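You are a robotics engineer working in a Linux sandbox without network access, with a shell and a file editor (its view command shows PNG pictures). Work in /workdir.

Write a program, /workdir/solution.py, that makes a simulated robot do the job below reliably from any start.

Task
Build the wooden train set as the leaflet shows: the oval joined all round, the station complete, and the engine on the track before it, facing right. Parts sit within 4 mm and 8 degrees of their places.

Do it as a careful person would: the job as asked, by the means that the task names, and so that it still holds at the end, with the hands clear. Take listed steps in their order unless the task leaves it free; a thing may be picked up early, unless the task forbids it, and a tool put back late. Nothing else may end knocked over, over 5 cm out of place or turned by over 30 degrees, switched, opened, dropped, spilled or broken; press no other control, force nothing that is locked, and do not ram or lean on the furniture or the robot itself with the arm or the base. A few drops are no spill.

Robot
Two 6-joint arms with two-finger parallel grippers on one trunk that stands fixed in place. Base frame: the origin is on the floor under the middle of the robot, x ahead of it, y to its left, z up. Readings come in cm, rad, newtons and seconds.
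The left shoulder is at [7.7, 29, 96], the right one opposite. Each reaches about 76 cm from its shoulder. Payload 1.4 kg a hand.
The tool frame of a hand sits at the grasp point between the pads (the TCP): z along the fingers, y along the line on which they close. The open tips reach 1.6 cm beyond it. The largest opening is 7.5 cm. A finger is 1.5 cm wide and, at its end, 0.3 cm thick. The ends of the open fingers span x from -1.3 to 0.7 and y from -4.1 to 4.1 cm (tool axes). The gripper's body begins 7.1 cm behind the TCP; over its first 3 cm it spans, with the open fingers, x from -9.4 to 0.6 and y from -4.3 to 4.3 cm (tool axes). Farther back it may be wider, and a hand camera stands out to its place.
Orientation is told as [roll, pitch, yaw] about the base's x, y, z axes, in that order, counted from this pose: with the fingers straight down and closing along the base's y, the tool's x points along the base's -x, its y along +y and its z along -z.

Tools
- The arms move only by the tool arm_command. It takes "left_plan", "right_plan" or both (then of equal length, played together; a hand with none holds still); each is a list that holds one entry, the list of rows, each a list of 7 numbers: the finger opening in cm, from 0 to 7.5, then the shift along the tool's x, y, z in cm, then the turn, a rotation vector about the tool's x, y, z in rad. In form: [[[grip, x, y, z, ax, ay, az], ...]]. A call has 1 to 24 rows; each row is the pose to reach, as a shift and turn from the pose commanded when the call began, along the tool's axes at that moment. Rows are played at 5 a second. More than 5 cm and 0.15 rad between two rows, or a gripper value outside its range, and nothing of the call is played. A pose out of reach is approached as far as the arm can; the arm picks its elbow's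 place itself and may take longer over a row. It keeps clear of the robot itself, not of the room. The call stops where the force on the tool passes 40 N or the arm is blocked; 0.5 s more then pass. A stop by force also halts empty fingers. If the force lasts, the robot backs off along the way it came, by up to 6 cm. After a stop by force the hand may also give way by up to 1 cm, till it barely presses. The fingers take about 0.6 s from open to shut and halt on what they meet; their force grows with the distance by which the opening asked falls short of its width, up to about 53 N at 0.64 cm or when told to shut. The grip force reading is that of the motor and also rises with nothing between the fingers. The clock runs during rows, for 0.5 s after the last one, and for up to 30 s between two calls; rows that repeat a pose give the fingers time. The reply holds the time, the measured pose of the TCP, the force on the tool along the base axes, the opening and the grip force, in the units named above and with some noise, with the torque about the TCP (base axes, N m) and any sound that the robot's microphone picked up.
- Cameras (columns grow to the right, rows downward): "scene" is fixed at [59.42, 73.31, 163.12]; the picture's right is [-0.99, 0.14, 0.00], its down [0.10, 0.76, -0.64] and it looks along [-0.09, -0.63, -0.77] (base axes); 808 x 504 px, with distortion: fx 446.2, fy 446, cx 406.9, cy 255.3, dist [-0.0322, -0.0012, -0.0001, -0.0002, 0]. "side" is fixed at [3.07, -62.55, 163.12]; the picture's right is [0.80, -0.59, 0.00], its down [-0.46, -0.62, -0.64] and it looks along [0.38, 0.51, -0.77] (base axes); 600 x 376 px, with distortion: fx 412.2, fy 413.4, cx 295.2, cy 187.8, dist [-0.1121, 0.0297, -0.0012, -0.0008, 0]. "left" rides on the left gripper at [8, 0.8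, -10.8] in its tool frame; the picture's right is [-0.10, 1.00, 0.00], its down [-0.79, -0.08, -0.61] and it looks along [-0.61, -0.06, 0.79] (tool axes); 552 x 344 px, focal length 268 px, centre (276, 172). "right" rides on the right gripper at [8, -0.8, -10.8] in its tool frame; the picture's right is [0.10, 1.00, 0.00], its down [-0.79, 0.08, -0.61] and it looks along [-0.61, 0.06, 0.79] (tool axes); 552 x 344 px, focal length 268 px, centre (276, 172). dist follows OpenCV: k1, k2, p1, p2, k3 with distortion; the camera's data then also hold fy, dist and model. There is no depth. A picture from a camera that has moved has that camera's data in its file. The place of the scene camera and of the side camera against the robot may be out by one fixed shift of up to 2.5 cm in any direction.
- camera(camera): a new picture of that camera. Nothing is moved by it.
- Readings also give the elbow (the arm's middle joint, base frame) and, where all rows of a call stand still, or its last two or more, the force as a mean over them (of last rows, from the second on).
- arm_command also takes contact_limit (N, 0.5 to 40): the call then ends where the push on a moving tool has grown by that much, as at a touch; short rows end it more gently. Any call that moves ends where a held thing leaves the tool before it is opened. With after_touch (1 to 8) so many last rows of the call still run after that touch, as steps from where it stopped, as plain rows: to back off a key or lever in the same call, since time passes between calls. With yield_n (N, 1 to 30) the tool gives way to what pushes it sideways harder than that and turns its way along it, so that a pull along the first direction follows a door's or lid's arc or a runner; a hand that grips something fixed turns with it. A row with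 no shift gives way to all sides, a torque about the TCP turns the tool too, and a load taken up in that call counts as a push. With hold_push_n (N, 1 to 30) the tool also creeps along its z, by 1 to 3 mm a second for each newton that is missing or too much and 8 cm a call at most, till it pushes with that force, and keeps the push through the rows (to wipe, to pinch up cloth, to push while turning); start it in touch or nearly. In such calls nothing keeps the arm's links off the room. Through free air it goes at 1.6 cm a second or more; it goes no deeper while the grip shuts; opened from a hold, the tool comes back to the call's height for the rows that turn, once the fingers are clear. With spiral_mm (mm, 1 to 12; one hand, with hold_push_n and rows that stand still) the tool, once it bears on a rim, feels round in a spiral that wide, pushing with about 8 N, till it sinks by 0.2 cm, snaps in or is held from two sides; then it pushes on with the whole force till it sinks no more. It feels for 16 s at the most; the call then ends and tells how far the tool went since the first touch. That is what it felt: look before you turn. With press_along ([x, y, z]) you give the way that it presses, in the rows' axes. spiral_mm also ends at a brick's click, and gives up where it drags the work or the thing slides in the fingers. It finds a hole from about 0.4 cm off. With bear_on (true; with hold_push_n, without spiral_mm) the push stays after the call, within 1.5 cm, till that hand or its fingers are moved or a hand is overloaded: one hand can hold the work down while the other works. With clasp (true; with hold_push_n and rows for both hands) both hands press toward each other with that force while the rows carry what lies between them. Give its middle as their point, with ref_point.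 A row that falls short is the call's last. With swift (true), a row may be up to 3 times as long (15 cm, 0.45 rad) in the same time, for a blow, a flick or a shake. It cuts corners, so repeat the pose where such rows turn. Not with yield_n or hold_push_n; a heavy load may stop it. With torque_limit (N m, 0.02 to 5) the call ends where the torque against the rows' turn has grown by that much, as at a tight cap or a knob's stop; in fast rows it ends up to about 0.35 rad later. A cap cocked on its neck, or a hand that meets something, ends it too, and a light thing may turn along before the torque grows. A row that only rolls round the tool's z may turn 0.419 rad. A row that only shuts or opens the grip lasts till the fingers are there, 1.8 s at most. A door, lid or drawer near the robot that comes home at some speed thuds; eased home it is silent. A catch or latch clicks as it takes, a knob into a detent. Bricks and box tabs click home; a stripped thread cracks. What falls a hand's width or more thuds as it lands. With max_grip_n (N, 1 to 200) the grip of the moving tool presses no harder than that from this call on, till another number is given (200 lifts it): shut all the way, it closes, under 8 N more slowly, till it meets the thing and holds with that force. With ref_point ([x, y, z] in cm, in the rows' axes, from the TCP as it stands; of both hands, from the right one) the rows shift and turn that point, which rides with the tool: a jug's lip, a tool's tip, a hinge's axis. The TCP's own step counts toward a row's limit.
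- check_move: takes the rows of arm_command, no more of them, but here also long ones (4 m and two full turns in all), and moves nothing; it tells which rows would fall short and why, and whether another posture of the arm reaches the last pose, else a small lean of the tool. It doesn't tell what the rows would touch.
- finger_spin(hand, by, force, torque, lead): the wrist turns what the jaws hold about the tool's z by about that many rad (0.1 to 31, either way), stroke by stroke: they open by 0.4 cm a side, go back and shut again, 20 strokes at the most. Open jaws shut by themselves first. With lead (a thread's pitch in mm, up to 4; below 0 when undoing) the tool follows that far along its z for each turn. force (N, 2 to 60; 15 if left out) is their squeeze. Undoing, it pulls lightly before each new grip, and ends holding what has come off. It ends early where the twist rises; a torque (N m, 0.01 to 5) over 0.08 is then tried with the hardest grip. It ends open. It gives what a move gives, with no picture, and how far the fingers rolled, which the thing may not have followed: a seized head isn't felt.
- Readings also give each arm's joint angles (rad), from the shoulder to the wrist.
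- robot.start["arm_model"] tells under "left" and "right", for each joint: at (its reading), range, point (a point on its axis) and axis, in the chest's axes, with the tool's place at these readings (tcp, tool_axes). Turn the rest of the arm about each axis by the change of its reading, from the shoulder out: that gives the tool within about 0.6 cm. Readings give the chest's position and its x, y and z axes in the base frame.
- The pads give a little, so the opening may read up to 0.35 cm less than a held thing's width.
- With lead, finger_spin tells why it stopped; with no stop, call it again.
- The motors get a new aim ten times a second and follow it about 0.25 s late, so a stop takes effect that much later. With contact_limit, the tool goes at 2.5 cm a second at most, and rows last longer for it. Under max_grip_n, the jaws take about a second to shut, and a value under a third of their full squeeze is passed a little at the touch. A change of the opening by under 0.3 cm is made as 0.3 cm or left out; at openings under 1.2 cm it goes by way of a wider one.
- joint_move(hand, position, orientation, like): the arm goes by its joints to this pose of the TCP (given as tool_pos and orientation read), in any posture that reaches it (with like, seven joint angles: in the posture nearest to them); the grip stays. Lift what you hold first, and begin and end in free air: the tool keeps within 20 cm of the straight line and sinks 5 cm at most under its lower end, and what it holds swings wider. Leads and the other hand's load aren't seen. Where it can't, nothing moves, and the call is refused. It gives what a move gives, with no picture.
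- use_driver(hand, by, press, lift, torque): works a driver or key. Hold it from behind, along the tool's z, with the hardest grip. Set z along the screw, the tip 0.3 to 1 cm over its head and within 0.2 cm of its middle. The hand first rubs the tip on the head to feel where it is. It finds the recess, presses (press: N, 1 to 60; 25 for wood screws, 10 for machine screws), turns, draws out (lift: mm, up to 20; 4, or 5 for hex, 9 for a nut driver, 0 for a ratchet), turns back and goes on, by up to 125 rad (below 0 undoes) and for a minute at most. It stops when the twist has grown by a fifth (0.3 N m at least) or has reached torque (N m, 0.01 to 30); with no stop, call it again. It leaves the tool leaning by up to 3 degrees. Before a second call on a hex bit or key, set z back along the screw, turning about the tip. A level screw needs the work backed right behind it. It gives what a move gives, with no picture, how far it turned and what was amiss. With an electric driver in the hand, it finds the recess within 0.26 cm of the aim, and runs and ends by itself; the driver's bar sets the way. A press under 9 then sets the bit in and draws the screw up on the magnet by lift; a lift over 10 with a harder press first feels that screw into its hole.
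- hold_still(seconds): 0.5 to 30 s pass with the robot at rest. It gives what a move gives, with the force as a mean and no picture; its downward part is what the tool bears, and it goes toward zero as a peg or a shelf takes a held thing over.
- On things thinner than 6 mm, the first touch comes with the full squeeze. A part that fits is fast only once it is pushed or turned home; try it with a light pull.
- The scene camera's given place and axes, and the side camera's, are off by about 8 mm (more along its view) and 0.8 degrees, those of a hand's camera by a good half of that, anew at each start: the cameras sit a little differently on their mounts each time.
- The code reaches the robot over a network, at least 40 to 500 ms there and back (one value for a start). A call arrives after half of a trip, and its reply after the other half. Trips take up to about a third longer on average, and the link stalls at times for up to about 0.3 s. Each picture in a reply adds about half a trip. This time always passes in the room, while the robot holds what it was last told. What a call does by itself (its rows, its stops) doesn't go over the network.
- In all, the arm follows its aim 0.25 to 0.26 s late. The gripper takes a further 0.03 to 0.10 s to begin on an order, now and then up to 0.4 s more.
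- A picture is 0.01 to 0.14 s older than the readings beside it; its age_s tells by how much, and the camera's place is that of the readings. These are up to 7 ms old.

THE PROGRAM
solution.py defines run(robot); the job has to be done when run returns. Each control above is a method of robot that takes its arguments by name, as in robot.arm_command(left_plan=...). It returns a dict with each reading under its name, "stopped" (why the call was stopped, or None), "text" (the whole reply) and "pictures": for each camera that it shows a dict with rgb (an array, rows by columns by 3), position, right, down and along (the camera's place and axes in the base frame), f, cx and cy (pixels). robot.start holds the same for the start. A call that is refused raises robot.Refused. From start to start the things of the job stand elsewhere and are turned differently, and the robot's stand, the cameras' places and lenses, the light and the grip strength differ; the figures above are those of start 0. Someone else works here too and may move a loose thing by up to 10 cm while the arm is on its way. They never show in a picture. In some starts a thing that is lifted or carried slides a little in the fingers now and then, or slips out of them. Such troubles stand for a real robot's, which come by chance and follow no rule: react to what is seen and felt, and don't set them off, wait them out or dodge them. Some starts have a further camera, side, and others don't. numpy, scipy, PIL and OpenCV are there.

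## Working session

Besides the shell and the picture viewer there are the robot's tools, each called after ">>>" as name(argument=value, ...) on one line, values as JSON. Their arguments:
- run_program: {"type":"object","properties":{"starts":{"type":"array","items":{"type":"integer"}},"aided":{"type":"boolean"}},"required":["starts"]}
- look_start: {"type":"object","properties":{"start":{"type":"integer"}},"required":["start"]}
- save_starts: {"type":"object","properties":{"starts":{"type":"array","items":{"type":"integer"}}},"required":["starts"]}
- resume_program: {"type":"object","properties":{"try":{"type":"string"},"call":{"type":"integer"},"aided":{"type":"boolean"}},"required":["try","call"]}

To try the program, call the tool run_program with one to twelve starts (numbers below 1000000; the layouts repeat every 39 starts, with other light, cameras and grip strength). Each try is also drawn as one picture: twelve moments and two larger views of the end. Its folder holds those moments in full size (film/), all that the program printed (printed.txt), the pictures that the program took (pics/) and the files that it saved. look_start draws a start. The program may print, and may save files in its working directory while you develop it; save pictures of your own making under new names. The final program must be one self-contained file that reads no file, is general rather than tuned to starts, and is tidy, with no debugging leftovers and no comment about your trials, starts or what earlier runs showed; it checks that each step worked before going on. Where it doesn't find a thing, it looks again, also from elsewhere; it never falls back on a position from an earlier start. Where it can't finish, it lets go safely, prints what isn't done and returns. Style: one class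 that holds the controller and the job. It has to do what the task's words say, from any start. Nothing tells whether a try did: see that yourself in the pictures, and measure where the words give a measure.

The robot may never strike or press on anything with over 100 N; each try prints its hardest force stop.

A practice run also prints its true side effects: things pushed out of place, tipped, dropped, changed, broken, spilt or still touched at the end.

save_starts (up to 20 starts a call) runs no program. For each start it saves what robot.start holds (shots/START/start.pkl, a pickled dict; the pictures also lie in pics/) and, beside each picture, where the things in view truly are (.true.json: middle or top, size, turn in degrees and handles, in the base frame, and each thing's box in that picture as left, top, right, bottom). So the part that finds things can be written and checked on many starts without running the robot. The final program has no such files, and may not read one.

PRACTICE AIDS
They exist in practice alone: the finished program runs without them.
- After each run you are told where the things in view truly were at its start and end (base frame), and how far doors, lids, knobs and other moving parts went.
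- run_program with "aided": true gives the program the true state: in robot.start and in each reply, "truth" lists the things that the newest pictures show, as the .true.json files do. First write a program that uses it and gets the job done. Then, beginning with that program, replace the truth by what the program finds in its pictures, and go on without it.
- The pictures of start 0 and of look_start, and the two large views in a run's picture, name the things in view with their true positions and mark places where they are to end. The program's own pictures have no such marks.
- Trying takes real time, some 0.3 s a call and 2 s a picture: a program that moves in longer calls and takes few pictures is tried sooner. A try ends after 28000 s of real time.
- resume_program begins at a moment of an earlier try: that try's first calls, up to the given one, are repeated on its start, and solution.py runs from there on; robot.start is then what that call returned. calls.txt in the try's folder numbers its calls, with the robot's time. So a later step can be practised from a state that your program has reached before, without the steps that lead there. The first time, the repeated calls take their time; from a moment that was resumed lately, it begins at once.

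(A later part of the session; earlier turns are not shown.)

View /workdir/v/a.png

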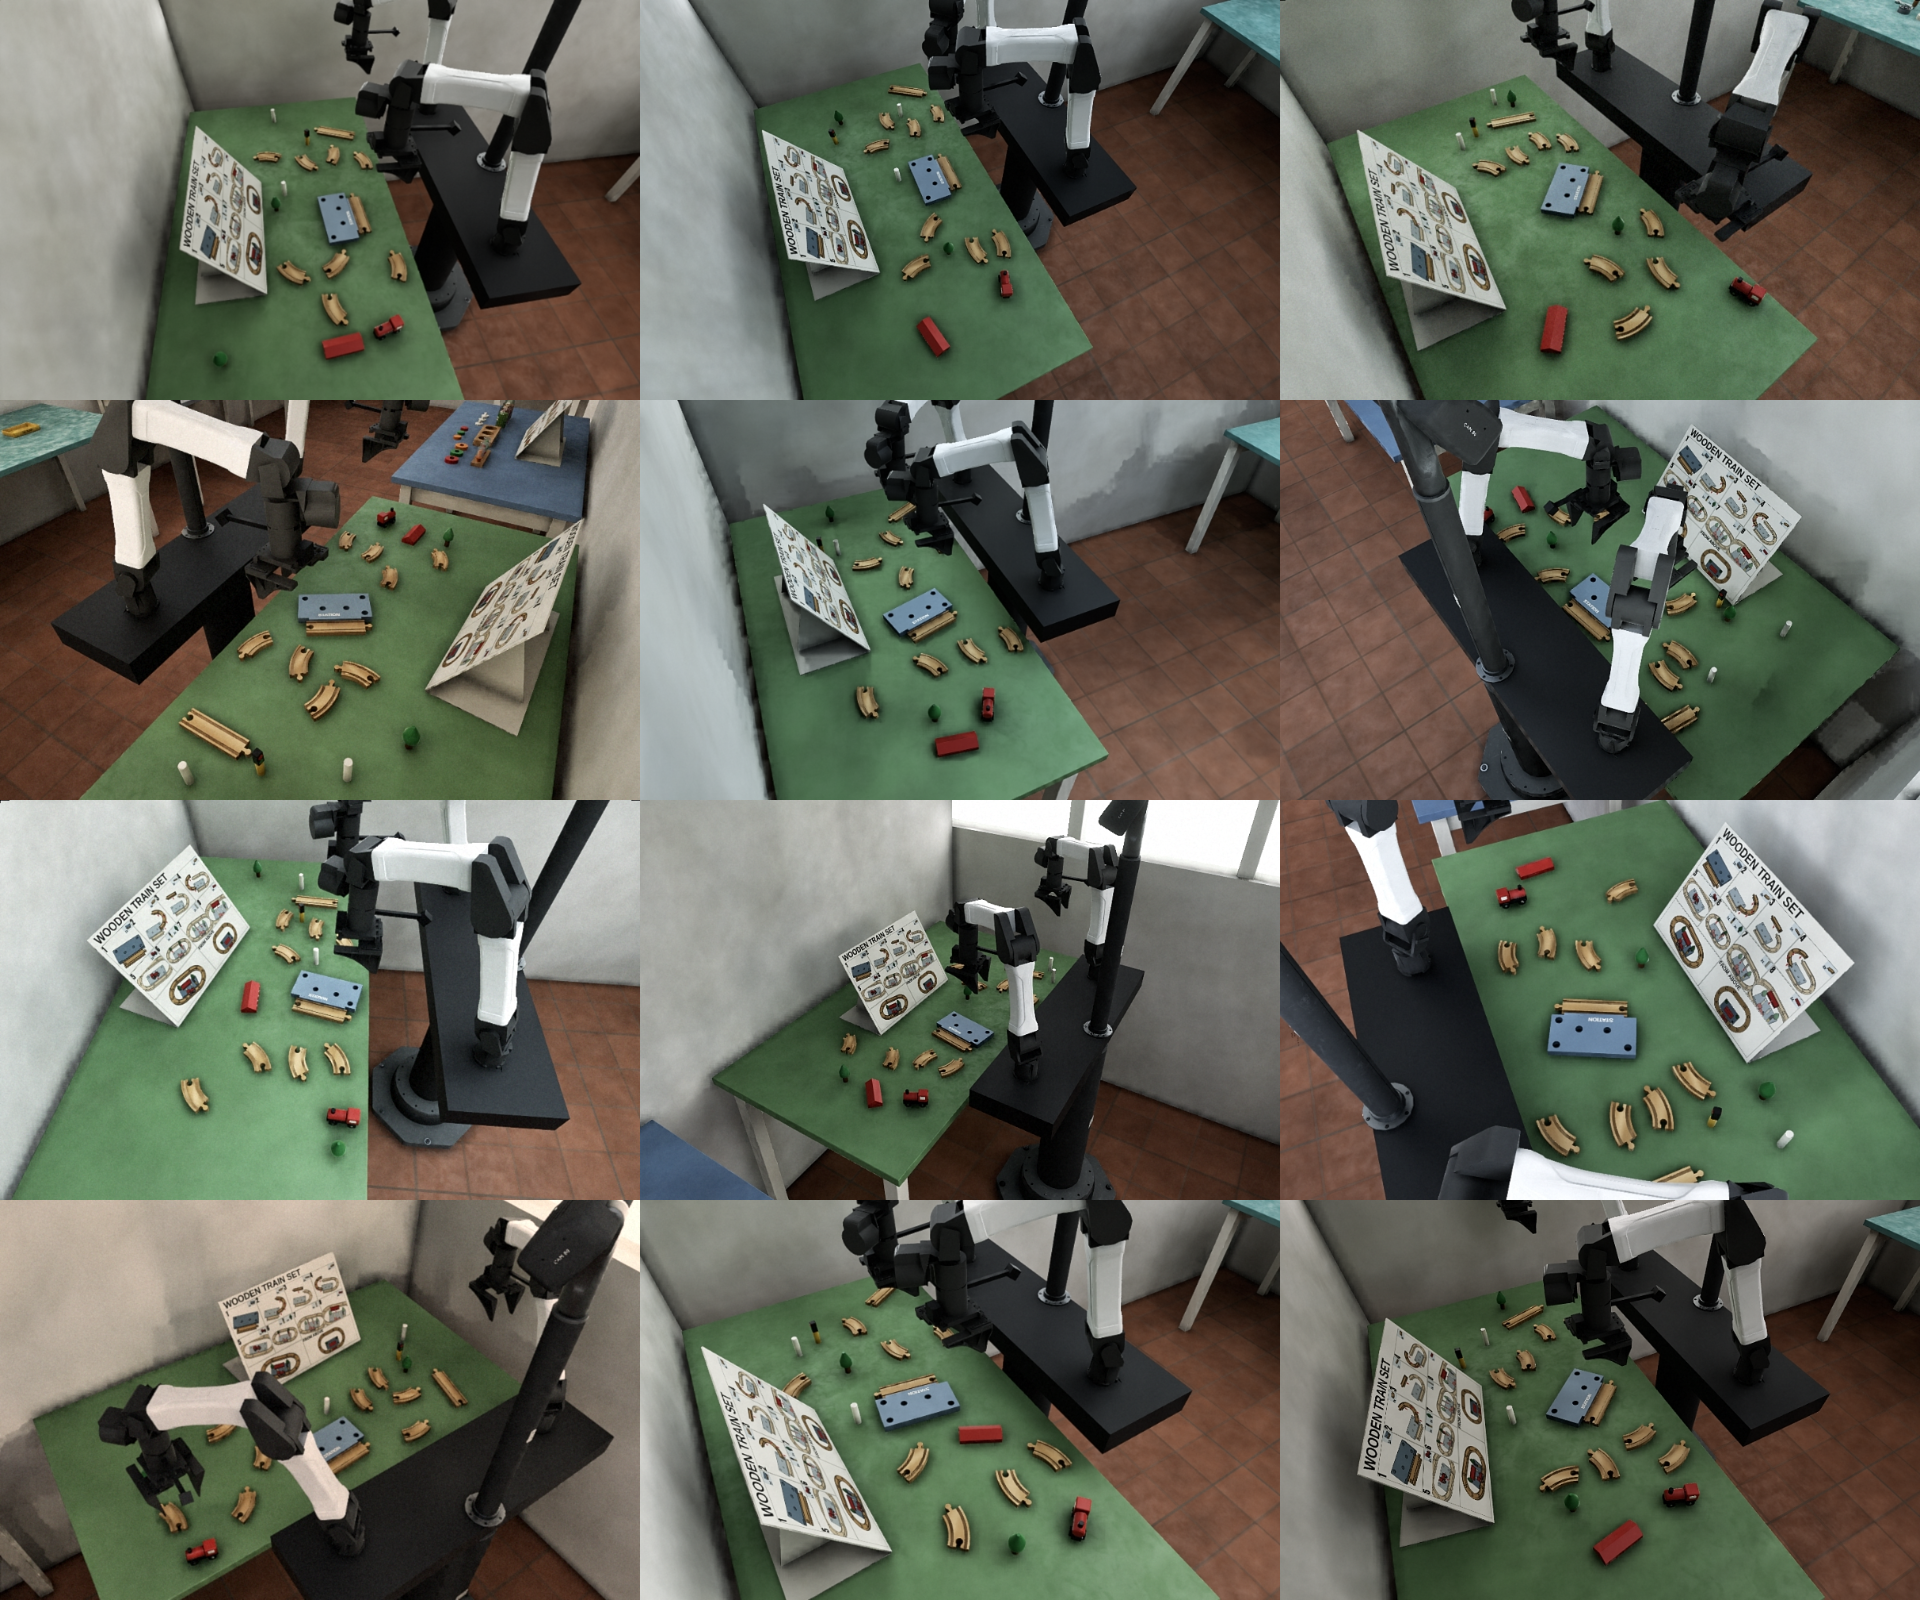

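```bash
cd /workdir; cat > tr.py <<'E'
import json,glob,numpy as np
def truth(s):
    T=[]
    for f in sorted(glob.glob(f'/workdir/shots/{s}/pics/*.true.json')):
        for t in json.load(open(f))['things']:
            if not any(t['name']==u['name'] and np.allclose(t['centre'],u['centre']) for u in T): T.append(t)
    return T
E
python3 -c "
from tr import *
import collections
for s in range(40):
    T=truth(s)
    st=[t for t in T if t['name']=='toy station']
    print(s,[(t['centre'],t['yaw'],t['size']) for t in st],dict(collections.Counter(t['name'] for t in T)))
S=collections.defaultdict(list)
for s in range(40):
    for t in truth(s): S[t['name']].append(t)
for n,l in S.items():
    c=np.array([t['centre'] for t in l]); print(n,len(l),c.min(0),c.max(0),set(tuple(t['size']) for t in l),set(t['tilt'] for t in l), set(k for t in l for k in t))
"
```

```text
0 [([43.5, 6.0, 74.9], -87.0, [18.4, 13.6, 1.8])] {'toy station': 1, 'curved track': 8, 'straight track': 1, 'toy engine': 1, 'roof post': 2, 'toy signal': 1, 'toy tree': 2}
1 [([43.5, 7.3, 74.9], -91.0, [18.4, 13.6, 1.8])] {'toy station': 1, 'curved track': 8, 'straight track': 1, 'toy engine': 1, 'roof post': 2, 'toy signal': 1, 'toy tree': 2}
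2 [([40.0, 4.1, 74.9], -137.0, [18.4, 13.6, 1.8])] {'toy station': 1, 'curved track': 8, 'straight track': 1, 'toy engine': 1, 'roof post': 2, 'toy signal': 1, 'toy tree': 2}
3 [([39.0, -1.8, 74.9], 30.0, [18.4, 13.6, 1.8])] {'toy station': 1, 'curved track': 8, 'straight track': 1, 'toy engine': 1, 'roof post': 2, 'toy signal': 1, 'toy tree': 2}
4 [([40.1, 17.5, 74.9], -167.0, [18.4, 13.6, 1.8])] {'toy station': 1, 'curved track': 8, 'straight track': 1, 'toy engine': 1, 'roof post': 1, 'toy signal': 1, 'toy tree': 2, 'station roof': 1}
5 [([27.8, 3.3, 74.9], -84.0, [18.4, 13.6, 1.8])] {'toy station': 1, 'curved track': 8, 'straight track': 1, 'toy engine': 1, 'roof post': 2, 'toy signal': 1, 'toy tree': 2}
6 [([43.5, 7.9, 74.9], 167.0, [18.4, 13.6, 1.8])] {'toy station': 1, 'curved track': 8, 'straight track': 1, 'toy engine': 1, 'roof post': 2, 'toy signal': 1, 'toy tree': 2}
7 [([38.3, 11.3, 74.9], 170.0, [18.4, 13.6, 1.8])] {'toy station': 1, 'curved track': 8, 'straight track': 1, 'toy engine': 1, 'roof post': 2, 'toy signal': 1, 'toy tree': 2}
8 [([37.0, 7.5, 74.9], 155.0, [18.4, 13.6, 1.8])] {'toy station': 1, 'curved track': 8, 'straight track': 1, 'toy engine': 1, 'roof post': 2, 'toy signal': 1, 'toy tree': 2}
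9 [([35.5, 13.5, 74.9], -86.0, [18.4, 13.6, 1.8])] {'toy station': 1, 'curved track': 8, 'straight track': 1, 'toy engine': 1, 'roof post': 2, 'toy signal': 1, 'toy tree': 2}
10 [([41.0, 5.7, 74.9], -9.0, [18.4, 13.6, 1.8])] {'toy station': 1, 'curved track': 8, 'straight track': 1, 'toy engine': 1, 'roof post': 2, 'toy signal': 1, 'toy tree': 2}
11 [([41.0, 9.7, 74.9], -137.0, [18.4, 13.6, 1.8])] {'toy station': 1, 'curved track': 8, 'straight track': 1, 'toy engine': 1, 'roof post': 2, 'toy signal': 1, 'toy tree': 2}
12 [([42.0, 11.5, 74.9], -83.0, [18.4, 13.6, 1.8])] {'toy station': 1, 'curved track': 8, 'straight track': 1, 'toy engine': 1, 'roof post': 2, 'toy signal': 1, 'toy tree': 2}
13 [([46.5, 11.7, 74.9], 22.0, [18.4, 13.6, 1.8])] {'toy station': 1, 'curved track': 8, 'straight track': 1, 'toy engine': 1, 'roof post': 2, 'toy signal': 1, 'toy tree': 2}
14 [([43.6, 3.8, 74.9], 65.0, [18.4, 13.6, 1.8])] {'toy station': 1, 'curved track': 8, 'straight track': 1, 'toy engine': 1, 'roof post': 2, 'toy signal': 1, 'toy tree': 2}
15 [([33.5, -0.7, 74.9], -119.0, [18.4, 13.6, 1.8])] {'toy station': 1, 'curved track': 8, 'straight track': 1, 'toy engine': 1, 'roof post': 2, 'toy signal': 1, 'toy tree': 2}
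16 [([41.6, 1.3, 74.9], -40.0, [18.4, 13.6, 1.8])] {'toy station': 1, 'curved track': 8, 'straight track': 1, 'toy engine': 1, 'roof post': 2, 'toy signal': 1, 'toy tree': 2}
17 [([44.4, 9.1, 74.9], 4.0, [18.4, 13.6, 1.8])] {'toy station': 1, 'curved track': 8, 'straight track': 1, 'toy engine': 1, 'roof post': 2, 'toy signal': 1, 'toy tree': 2}
18 [([39.1, -2.5, 74.9], 46.0, [18.4, 13.6, 1.8])] {'toy station': 1, 'curved track': 8, 'straight track': 1, 'toy engine': 1, 'roof post': 2, 'toy signal': 1, 'toy tree': 2}
19 [([49.6, -0.5, 74.9], 51.0, [18.4, 13.6, 1.8])] {'toy station': 1, 'curved track': 8, 'straight track': 1, 'toy engine': 1, 'roof post': 2, 'toy signal': 1, 'toy tree': 2}
20 [([44.3, 13.2, 74.9], 98.0, [18.4, 13.6, 1.8])] {'toy station': 1, 'curved track': 8, 'straight track': 1, 'toy engine': 1, 'roof post': 2, 'toy signal': 1, 'toy tree': 2}
21 [([31.1, 9.4, 74.9], 177.0, [18.4, 13.6, 1.8])] {'toy station': 1, 'curved track': 8, 'straight track': 1, 'toy engine': 1, 'roof post': 2, 'toy signal': 1, 'toy tree': 2}
22 [([47.0, 6.2, 74.9], -17.0, [18.4, 13.6, 1.8])] {'toy station': 1, 'curved track': 8, 'straight track': 1, 'toy engine': 1, 'roof post': 2, 'toy signal': 1, 'toy tree': 2}
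23 [([36.4, 16.8, 74.9], -36.0, [18.4, 13.6, 1.8])] {'toy station': 1, 'curved track': 8, 'straight track': 1, 'toy engine': 1, 'roof post': 2, 'toy signal': 1, 'toy tree': 2}
24 [([37.2, 5.5, 74.9], -90.0, [18.4, 13.6, 1.8])] {'toy station': 1, 'curved track': 8, 'straight track': 1, 'toy engine': 1, 'roof post': 2, 'toy signal': 1, 'toy tree': 2}
25 [([46.6, -11.8, 74.9], 8.0, [18.4, 13.6, 1.8])] {'toy station': 1, 'curved track': 8, 'straight track': 1, 'toy engine': 1, 'roof post': 2, 'toy signal': 1, 'toy tree': 2}
26 [([48.6, -1.2, 74.9], 9.0, [18.4, 13.6, 1.8])] {'toy station': 1, 'curved track': 8, 'straight track': 1, 'toy engine': 1, 'roof post': 2, 'toy signal': 1, 'toy tree': 2}
27 [([38.7, 18.6, 74.9], -107.0, [18.4, 13.6, 1.8])] {'toy station': 1, 'curved track': 8, 'straight track': 1, 'toy engine': 1, 'roof post': 2, 'toy signal': 1, 'toy tree': 2}
28 [([38.1, 11.3, 74.9], 105.0, [18.4, 13.6, 1.8])] {'toy station': 1, 'curved track': 8, 'straight track': 1, 'toy engine': 1, 'roof post': 2, 'toy signal': 1, 'toy tree': 2}
29 [([40.8, -2.4, 74.9], 18.0, [18.4, 13.6, 1.8])] {'toy station': 1, 'curved track': 8, 'straight track': 1, 'toy engine': 1, 'roof post': 2, 'toy signal': 1, 'toy tree': 2}
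30 [([39.6, 5.3, 74.9], -168.0, [18.4, 13.6, 1.8])] {'toy station': 1, 'curved track': 8, 'straight track': 1, 'toy engine': 1, 'roof post': 2, 'toy signal': 1, 'toy tree': 2}
31 [([26.4, 4.4, 74.9], -81.0, [18.4, 13.6, 1.8])] {'toy station': 1, 'curved track': 8, 'straight track': 1, 'toy engine': 1, 'roof post': 2, 'toy signal': 1, 'toy tree': 2}
32 [([39.4, 0.6, 74.9], -56.0, [18.4, 13.6, 1.8])] {'toy station': 1, 'curved track': 8, 'straight track': 1, 'toy engine': 1, 'roof post': 2, 'toy signal': 1, 'toy tree': 2}
33 [([42.0, 5.7, 74.9], -88.0, [18.4, 13.6, 1.8])] {'toy station': 1, 'curved track': 8, 'straight track': 1, 'toy engine': 1, 'roof post': 2, 'toy signal': 1, 'toy tree': 2}
34 [([40.5, 4.2, 74.9], -82.0, [18.4, 13.6, 1.8])] {'toy station': 1, 'curved track': 8, 'straight track': 1, 'toy engine': 1, 'roof post': 2, 'toy signal': 1, 'toy tree': 2}
35 [([37.2, 0.9, 74.9], 10.0, [18.4, 13.6, 1.8])] {'toy station': 1, 'curved track': 8, 'straight track': 1, 'toy engine': 1, 'roof post': 2, 'toy signal': 1, 'toy tree': 2}
36 [([35.6, 8.4, 74.9], -73.0, [18.4, 13.6, 1.8])] {'toy station': 1, 'curved track': 8, 'straight track': 1, 'toy engine': 1, 'roof post': 2, 'toy signal': 1, 'toy tree': 2}
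37 [([42.1, 14.6, 74.9], -39.0, [18.4, 13.6, 1.8])] {'toy station': 1, 'curved track': 8, 'straight track': 1, 'toy engine': 1, 'roof post': 2, 'toy signal': 1, 'toy tree': 2}
38 [([40.2, 1.7, 74.9], -7.0, [18.4, 13.6, 1.8])] {'toy station': 1, 'curved track': 8, 'straight track': 1, 'toy engine': 1, 'roof post': 2, 'toy signal': 1, 'toy tree': 2}
39 [([43.5, 6.0, 74.9], -87.0, [18.4, 13.6, 1.8])] {'toy station': 1, 'curved track': 8, 'straight track': 1, 'toy engine': 1, 'roof post': 2, 'toy signal': 1, 'toy tree': 2}
toy station 40 [ 26.4 -11.8  74.9] [49.6 18.6 74.9] {(18.4, 13.6, 1.8)} {0} {'name', 'size', 'centre', 'tilt', 'foot_top_z', 'yaw', 'box'}
curved track 320 [ 18.1 -38.2  74.6] [76.1 58.3 74.6] {(10.0, 4.6, 1.2)} {0} {'name', 'size', 'centre', 'tilt', 'foot_top_z', 'yaw', 'box'}
straight track 40 [ 21.2 -51.9  74.6] [ 55.5 -27.3  74.6] {(16.1, 4.0, 1.2)} {0} {'name', 'size', 'centre', 'tilt', 'foot_top_z', 'yaw', 'box'}
toy engine 40 [19.9 34.3 76.6] [47.1 60.2 76.6] {(7.2, 3.0, 5.3)} {0} {'name', 'size', 'centre', 'tilt', 'foot_top_z', 'yaw', 'box'}
roof post 79 [ 21.5 -52.   77. ] [73.6  9.9 77. ] {(1.5, 1.5, 6.0)} {0} {'name', 'size', 'centre', 'tilt', 'foot_top_z', 'yaw', 'box'}
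toy signal 40 [ 40.7 -44.5  77.5] [ 72.5 -14.1  77.5] {(1.5, 1.5, 7.0)} {0} {'name', 'size', 'centre', 'tilt', 'foot_top_z', 'yaw', 'box'}
toy tree 80 [ 26.  -56.   77.3] [80.4 60.3 77.3] {(3.2, 3.2, 6.6)} {0} {'name', 'size', 'centre', 'tilt', 'foot_top_z', 'yaw', 'box'}
station roof 1 [47.3 58.4 75.3] [47.3 58.4 75.3] {(9.6, 4.2, 2.6)} {0} {'name', 'size', 'centre', 'tilt', 'foot_top_z', 'yaw'}
```

>>> look_start(start=8)

```text
time_s: 0.0
left_tool_pos: [24.7, 47.67, 102.03]
left_orientation: [0.018, -0.003, 0.004]
left_wrist_force: [0.7, 0.4, 0.4]
left_moment: [0.0, -0.01, 0.0]
left_width: 7.5
left_grip_force: 0.1
left_joint angles: [-0.646, 0.07, 0.0, 1.593, 1.466, 1.583, -0.642]
left_elbow: [9.11, 32.29, 122.3]
right_tool_pos: [27.36, -44.5, 100.11]
right_orientation: [-0.014, -0.004, -0.002]
right_wrist_force: [0.1, 0.1, -0.1]
right_moment: [0.01, -0.01, 0.03]
right_width: 7.5
right_grip_force: 0.0
right_joint angles: [-0.506, 0.084, 0.0, 1.655, 1.395, 1.581, -0.504]
right_elbow: [9.71, -31.98, 122.31]
chest position: [0.0, 0.01, 95.99]
chest axes: [[1.0, 0.0, 0.0], [0.0, 1.0, 0.0], [0.0, 0.0, 1.0]]
pictures: runs/003_start8/pics/000_scene.png, runs/003_start8/pics/000_right.png, runs/003_start8/pics/000_left.png, runs/003_start8/pics/000_side.png
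```

View /workdir/runs/003_start8/pics/000_scene.png

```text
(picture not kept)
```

```bash
cd /workdir; python3 -c "
import pickle,json,cv2,numpy as np
ims=[]
for s in range(12,40):
    d=pickle.load(open(f'shots/{s}/start.pkl','rb'))
    im=d['pictures']['scene']['rgb']
    im=cv2.resize(im,(480,300),interpolation=cv2.INTER_AREA); cv2.putText(im,str(s),(5,25),0,0.9,(255,255,0),2)
    ims.append(im)
cv2.imwrite('v/a.png',np.vstack([np.hstack(ims[i:i+4]) for i in range(0,28,4)])[:,:,::-1])
"
```

```text
(no output)
```

View /workdir/v/a.png

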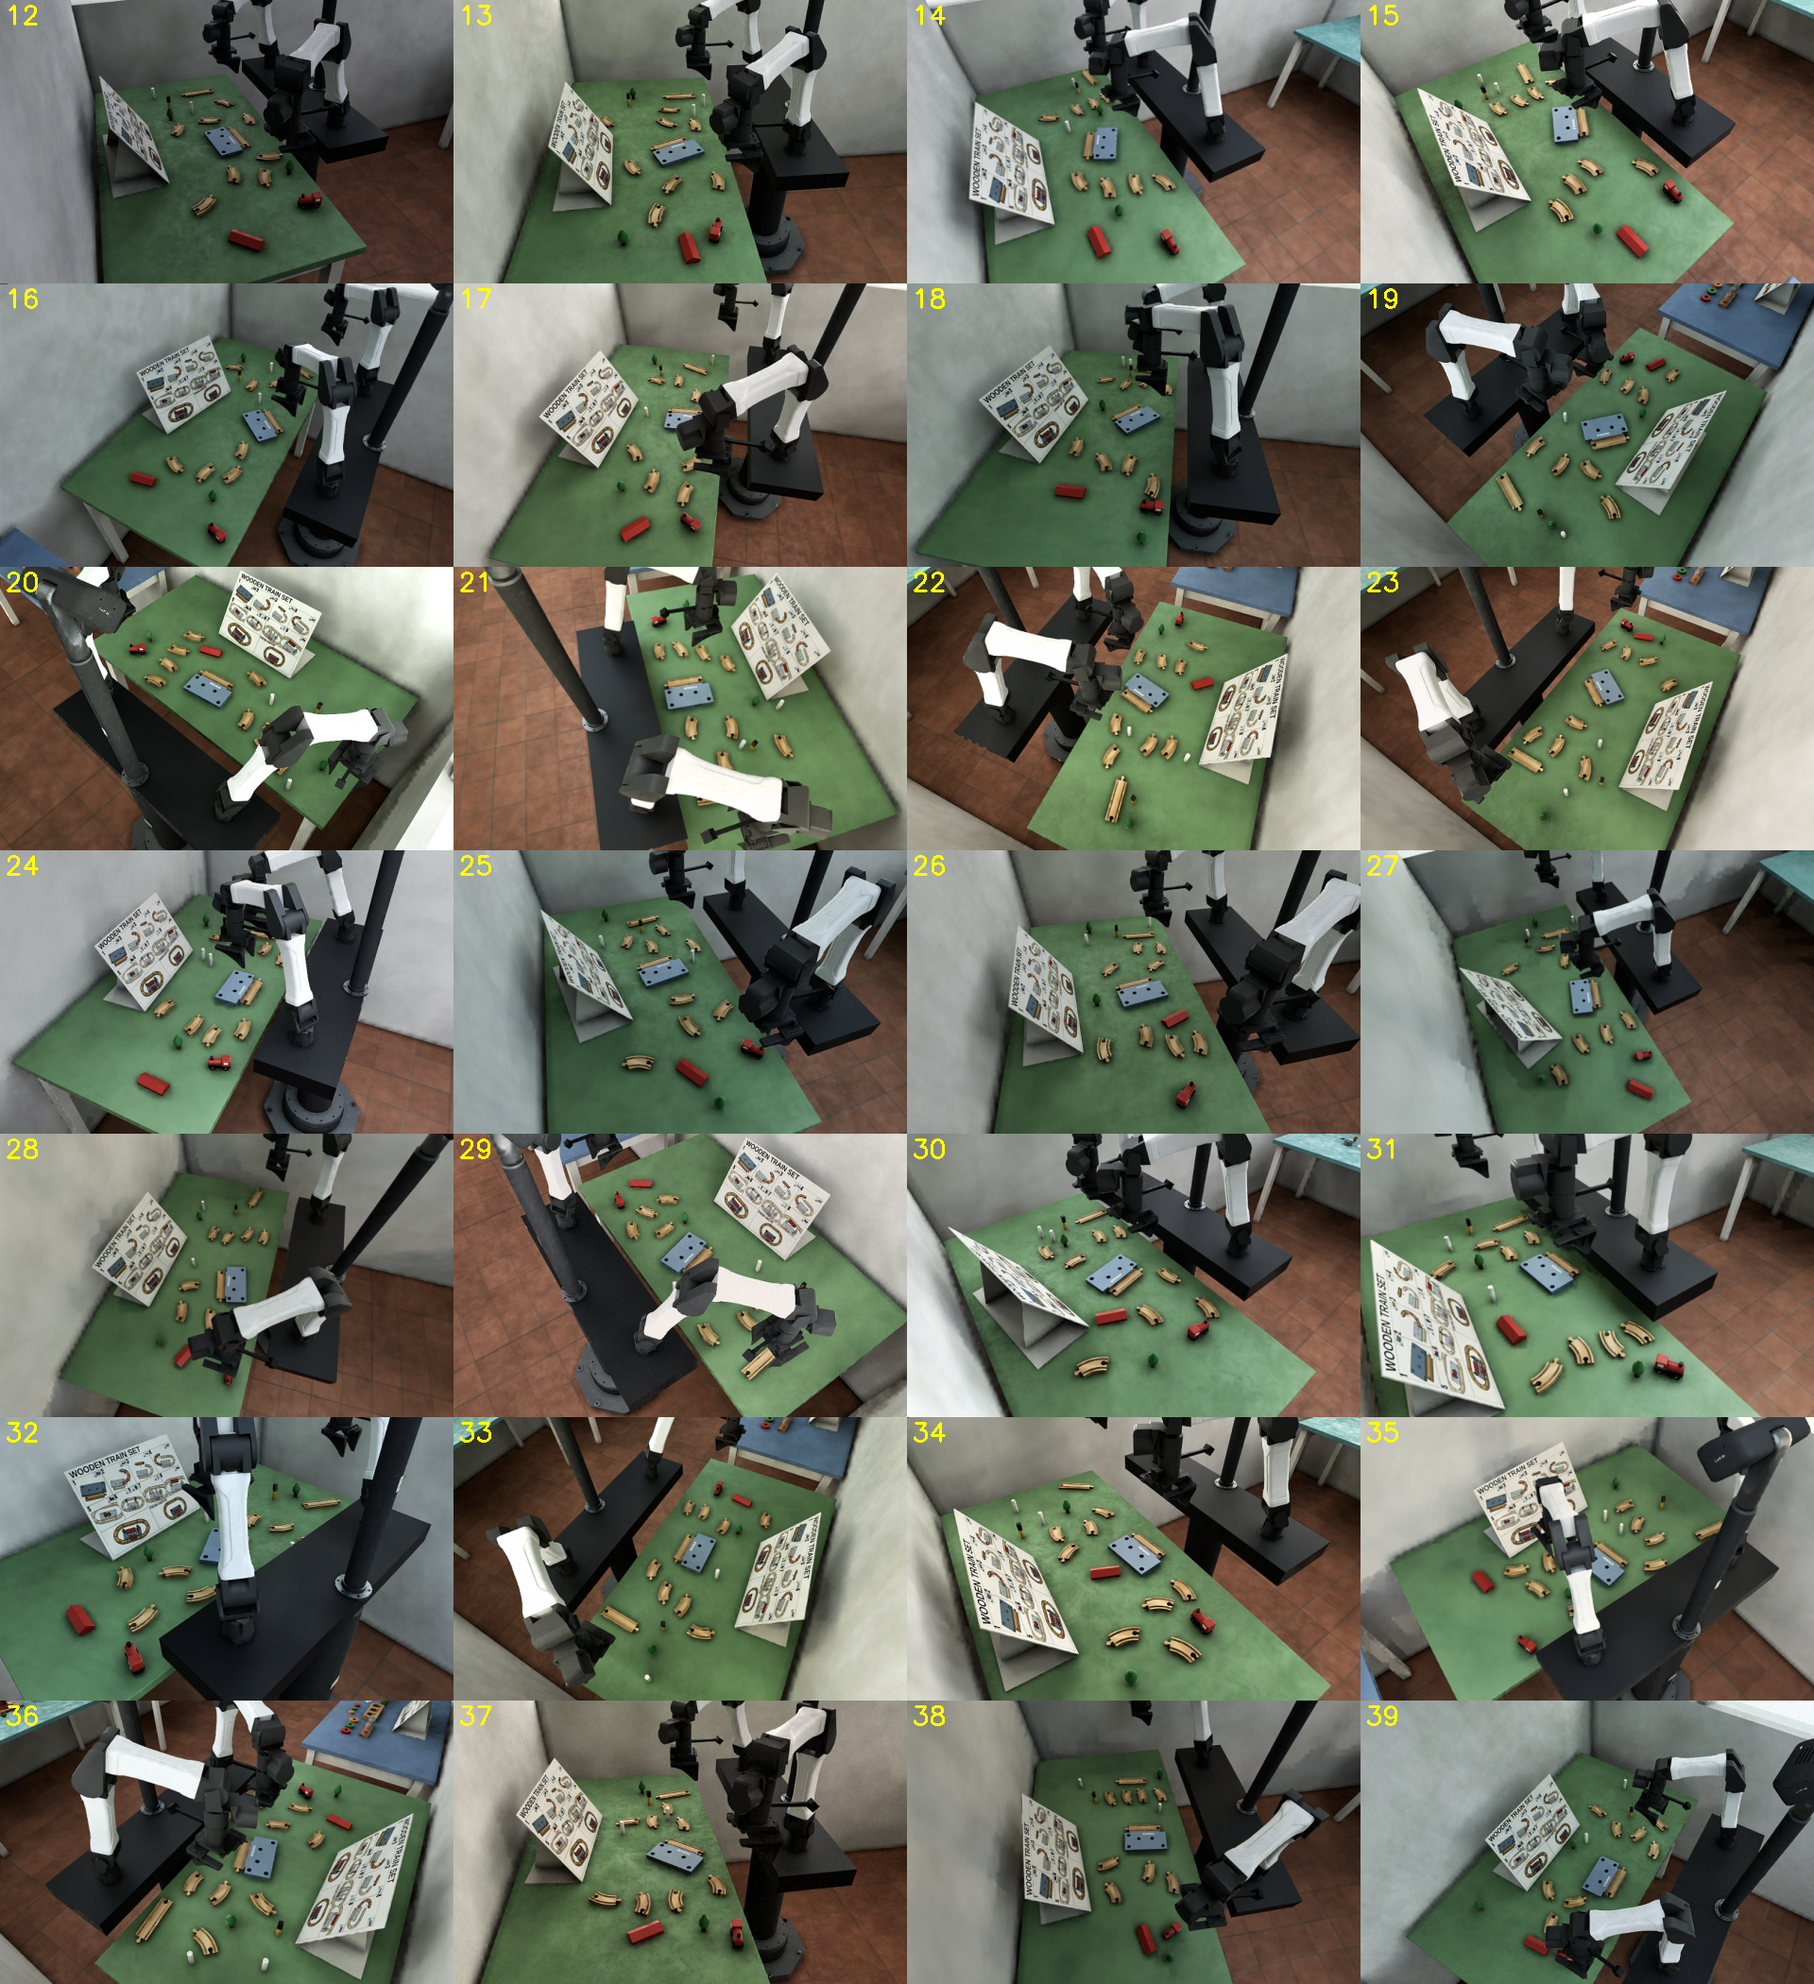

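```bash
cd /workdir; cat > solution.py <<'E'
import numpy as np, pickle, time, os, sys
from scipy.spatial.transform import Rotation as Rot
R0=np.diag([-1.,1,-1])
def toR(o): return Rot.from_euler('xyz',o).as_matrix()@R0
def toO(R): return Rot.from_matrix(R@R0.T).as_euler('xyz')
def run(robot):
    print(os.getcwd(), os.listdir('.'), sys.version, os.cpu_count())
    print([m for m in dir(robot) if not m.startswith('_')])
    log=[]
    def jm(h,p,o):
        try:
            r=robot.joint_move(hand=h,position=list(p),orientation=list(o))
            print(p,o,'->',r[h+'_tool_pos'],r[h+'_orientation'],r['time_s'],r['stopped'],r[h+'_joint angles'])
        except robot.Refused as e:
            print('refused',p,o,e); return
        r=robot.camera(camera=h); log.append(r)
        print(list(r.keys()), r['text'])
    jm('left',[45,13,100],[0,-0.3,0])
    jm('left',[55,13,100],[0,-0.5,0])
    jm('left',[58,20,100],[0,-0.6,0])
    jm('left',[58,5,100],[0,-0.6,0])
    jm('left',[58,20,94],[0,-0.6,0])
    jm('left',[58,5,94],[0,-0.6,0])
    jm('left',[58,12,90],[0,-0.6,0])
    jm('left',[45,8,90],[0,0,0])
    jm('left',[45,8,84],[0,0,0])
    pickle.dump(log,open('log.pkl','wb'))
E
```

```text
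(no output)
```

>>> run_program(starts=[0], aided=true)

```text
start 0: the program ran to its end; ended at 10 s after 17 calls; force stops 0; side effects: none; picture: runs/004_start0/film.png
truly, at the start (base frame, cm): toy station middle [43.5, 6.0, 74.9], turned -87.0 degrees; curved track middle [66.3, -25.6, 74.6], turned -13.0 degrees; curved track middle [52.5, -20.3, 74.6], turned 123.0 degrees; curved track middle [42.2, -23.0, 74.6], turned -105.0 degrees; curved track middle [32.0, -18.5, 74.6], turned -75.0 degrees; straight track middle [39.8, -35.7, 74.6], turned -25.0 degrees; curved track middle [61.3, 23.5, 74.6], turned 136.0 degrees; curved track middle [48.9, 22.3, 74.6], turned -140.0 degrees; curved track middle [51.6, 35.6, 74.6], turned 107.0 degrees; curved track middle [31.8, 25.7, 74.6], turned -96.0 degrees; toy engine middle [39.5, 43.1, 76.6], turned 15.0 degrees; roof post middle [61.4, -6.8, 77.0], turned -131.0 degrees; roof post middle [62.7, -47.3, 77.0], turned 2.0 degrees; toy signal middle [50.8, -31.1, 77.5], turned -53.0 degrees; toy tree middle [80.4, 44.9, 77.3], turned -61.0 degrees; toy tree middle [64.5, -0.6, 77.3], turned -82.0 degrees
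truly, at the end (base frame, cm): toy station middle [43.5, 6.0, 74.9], turned -87.0 degrees; curved track middle [66.3, -25.6, 74.6], turned -13.0 degrees; curved track middle [52.5, -20.3, 74.6], turned 123.0 degrees; curved track middle [42.2, -23.0, 74.6], turned -105.0 degrees; curved track middle [32.0, -18.5, 74.6], turned -75.0 degrees; straight track middle [39.8, -35.7, 74.6], turned -25.0 degrees; curved track middle [61.3, 23.5, 74.6], turned 136.0 degrees; curved track middle [48.9, 22.3, 74.6], turned -140.0 degrees; curved track middle [51.6, 35.6, 74.6], turned 107.0 degrees; curved track middle [31.8, 25.7, 74.6], turned -96.0 degrees; toy engine middle [39.5, 43.1, 76.6], turned 15.0 degrees; roof post middle [61.4, -6.8, 77.0], turned -131.0 degrees; roof post middle [62.7, -47.3, 77.0], turned 2.0 degrees; toy signal middle [50.8, -31.1, 77.5], turned -53.0 degrees; toy tree middle [80.4, 44.9, 77.3], turned -61.0 degrees; toy tree middle [64.5, -0.6, 77.3], turned -82.0 degrees
/workdir/runs/004_start0 ['.link', 'solution.py', 'printed.txt', 'pics'] 3.13.15 (main, Aug  5 2026, 12:25:43) [GCC 15.3.0] 2
['Refused', 'start']
[45, 13, 100] [0, -0.3, 0] -> [44.81, 12.85, 100.02] [-0.003, -0.297, 0.005] 1.1 None [0.421, 0.522, 0.0, 1.072, 1.274, 1.689, 0.408]
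['stopped', 'text', 'taken', 'truth', 'pictures'] taken
[55, 13, 100] [0, -0.5, 0] -> [54.73, 12.9, 100.17] [-0.007, -0.501, 0.002] 2.3 None [0.365, 0.789, 0.0, 0.665, 1.215, 1.737, 0.323]
['stopped', 'text', 'taken', 'truth', 'pictures'] taken
[58, 20, 100] [0, -0.6, 0] -> [58.07, 20.13, 99.7] [0.003, -0.595, 0.001] 3.4 None [0.211, 0.689, 0.0, 0.89, 0.977, 1.693, 0.176]
['stopped', 'text', 'taken', 'truth', 'pictures'] taken
refused [58, 5, 100] [0, -0.6, 0] it found no way there; nothing moved
[58, 20, 94] [0, -0.6, 0] -> [58.04, 20.18, 93.56] [0.005, -0.592, 0.004] 4.7 None [0.211, 0.661, 0.0, 1.183, 0.717, 1.693, 0.178]
['stopped', 'text', 'taken', 'truth', 'pictures'] taken
[58, 5, 94] [0, -0.6, 0] -> [57.78, 4.81, 94.07] [0.002, -0.593, -0.007] 6.1 None [0.499, 1.019, 0.0, 0.518, 1.068, 1.84, 0.419]
['stopped', 'text', 'taken', 'truth', 'pictures'] taken
[58, 12, 90] [0, -0.6, 0] -> [58.14, 12.05, 89.93] [0.002, -0.6, 0.004] 7.4 None [0.37, 0.784, 0.0, 1.119, 0.672, 1.78, 0.312]
['stopped', 'text', 'taken', 'truth', 'pictures'] taken
[45, 8, 90] [0, 0, 0] -> [44.85, 8.07, 90.15] [0.004, 0.0, -0.001] 8.7 None [0.471, 0.949, 0.0, 0.749, 1.443, 1.574, 0.468]
['stopped', 'text', 'taken', 'truth', 'pictures'] taken
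[45, 8, 84] [0, 0, 0] -> [45.2, 8.0, 84.37] [0.0, -0.01, -0.002] 9.8 None [0.469, 0.955, 0.0, 0.969, 1.21, 1.574, 0.468]
['stopped', 'text', 'taken', 'truth', 'pictures'] taken
```

```bash
cd /workdir; ls runs/004_start0 runs/004_start0/*/; cat runs/004_start0/calls.txt; python3 -c "
import pickle,cv2,numpy as np
L=pickle.load(open('runs/004_start0/log.pkl','rb'))
ims=[cv2.resize(r['pictures']['left']['rgb'][::-1,::-1],None,fx=1.6,fy=1.6,interpolation=cv2.INTER_CUBIC) for r in L]
cv2.imwrite('v/a.png',np.vstack([np.hstack(ims[i:i+2]) for i in range(0,8,2)])[:,:,::-1])
print(L[0]['truth'])
"
```

```text
runs/004_start0:
calls.txt
film
film.png
log.pkl
pics
printed.txt
solution.py

runs/004_start0/film/:
00_0s.png
01_0s.png
02_0s.png
03_6s.png
04_6s.png
05_6s.png
06_6s.png
07_6s.png
08_6s.png
09_10s.png
10_10s.png
11_10s.png

runs/004_start0/pics/:
000_left.json
000_left.png
000_right.json
000_right.png
000_scene.json
000_scene.png
000_side.json
000_side.png
002_left.json
002_left.png
004_left.json
004_left.png
006_left.json
006_left.png
009_left.json
009_left.png
012_left.json
012_left.png
014_left.json
014_left.png
016_left.json
016_left.png
018_left.json
018_left.png
1 1.1 s joint_move
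2 1.1 s camera
3 2.3 s joint_move
4 2.4 s camera
5 3.4 s joint_move
6 3.5 s camera
7 4.7 s joint_move
8 4.8 s camera
9 6.1 s joint_move
10 6.2 s camera
11 7.4 s joint_move
12 7.5 s camera
13 8.7 s joint_move
14 8.8 s camera
15 9.8 s joint_move
16 9.9 s camera
[{'name': 'toy station', 'centre': [43.5, 6.0, 74.9], 'size': [18.4, 13.6, 1.8], 'yaw': -87.0, 'tilt': 0, 'foot_top_z': [74.0, 75.8]}, {'name': 'curved track', 'centre': [66.3, -25.6, 74.6], 'size': [10.0, 4.6, 1.2], 'yaw': -13.0, 'tilt': 0, 'foot_top_z': [74.0, 75.2]}, {'name': 'curved track', 'centre': [52.5, -20.3, 74.6], 'size': [10.0, 4.6, 1.2], 'yaw': 123.0, 'tilt': 0, 'foot_top_z': [74.0, 75.2]}, {'name': 'curved track', 'centre': [42.2, -23.0, 74.6], 'size': [10.0, 4.6, 1.2], 'yaw': -105.0, 'tilt': 0, 'foot_top_z': [74.0, 75.2]}, {'name': 'curved track', 'centre': [32.0, -18.5, 74.6], 'size': [10.0, 4.6, 1.2], 'yaw': -75.0, 'tilt': 0, 'foot_top_z': [74.0, 75.2]}, {'name': 'straight track', 'centre': [39.8, -35.7, 74.6], 'size': [16.1, 4.0, 1.2], 'yaw': -25.0, 'tilt': 0, 'foot_top_z': [74.0, 75.2]}, {'name': 'curved track', 'centre': [61.3, 23.5, 74.6], 'size': [10.0, 4.6, 1.2], 'yaw': 136.0, 'tilt': 0, 'foot_top_z': [74.0, 75.2]}, {'name': 'curved track', 'centre': [48.9, 22.3, 74.6], 'size': [10.0, 4.6, 1.2], 'yaw': -140.0, 'tilt': 0, 'foot_top_z': [74.0, 75.2]}, {'name': 'curved track', 'centre': [51.6, 35.6, 74.6], 'size': [10.0, 4.6, 1.2], 'yaw': 107.0, 'tilt': 0, 'foot_top_z': [74.0, 75.2]}, {'name': 'curved track', 'centre': [31.8, 25.7, 74.6], 'size': [10.0, 4.6, 1.2], 'yaw': -96.0, 'tilt': 0, 'foot_top_z': [74.0, 75.2]}, {'name': 'toy engine', 'centre': [39.5, 43.1, 76.6], 'size': [7.2, 3.0, 5.3], 'yaw': 15.0, 'tilt': 0, 'foot_top_z': [74.0, 79.3]}, {'name': 'roof post', 'centre': [61.4, -6.8, 77.0],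 'size': [1.5, 1.5, 6.0], 'yaw': -131.0, 'tilt': 0, 'foot_top_z': [74.0, 80.0]}, {'name': 'roof post', 'centre': [62.7, -47.3, 77.0], 'size': [1.5, 1.5, 6.0], 'yaw': 2.0, 'tilt': 0, 'foot_top_z': [74.0, 80.0]}, {'name': 'toy signal', 'centre': [50.8, -31.1, 77.5], 'size': [1.5, 1.5, 7.0], 'yaw': -53.0, 'tilt': 0, 'foot_top_z': [74.0, 81.0]}, {'name': 'toy tree', 'centre': [80.4, 44.9, 77.3], 'size': [3.2, 3.2, 6.6], 'yaw': -61.0, 'tilt': 0, 'foot_top_z': [74.0, 80.6]}, {'name': 'toy tree', 'centre': [64.5, -0.6, 77.3], 'size': [3.2, 3.2, 6.6], 'yaw': -82.0, 'tilt': 0, 'foot_top_z': [74.0, 80.6]}]
```

View /workdir/v/a.png

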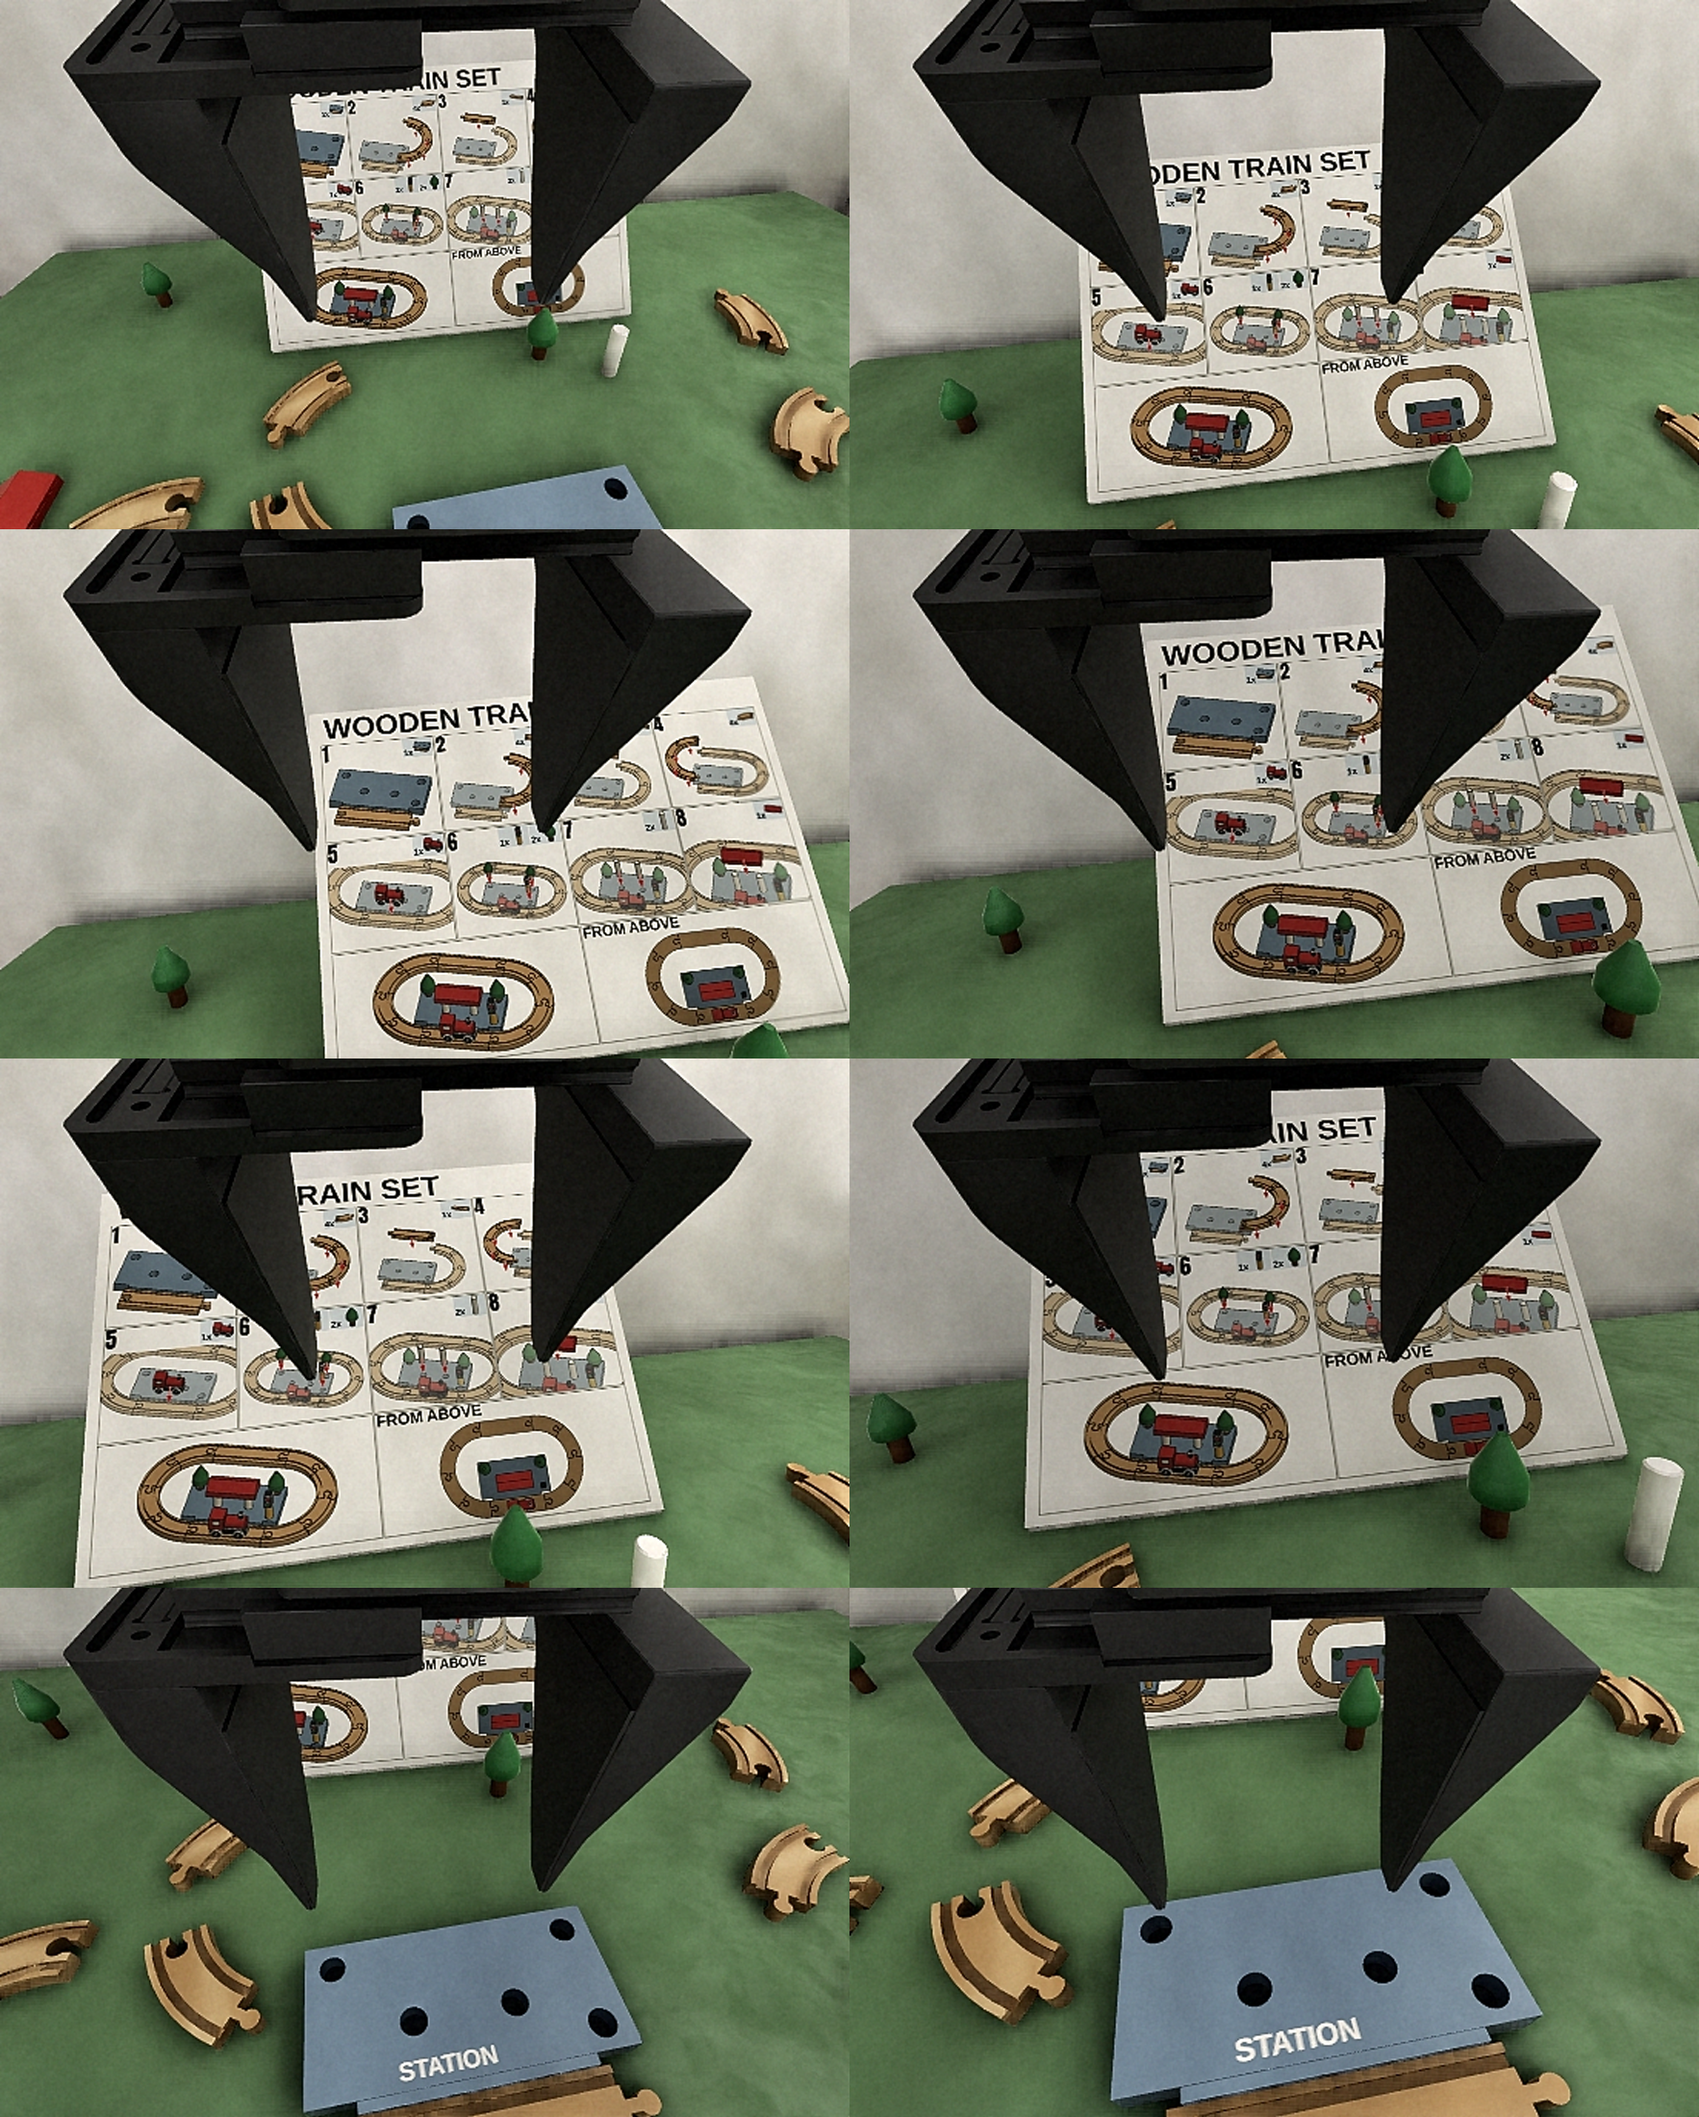

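View /workdir/runs/004_start0/film.png

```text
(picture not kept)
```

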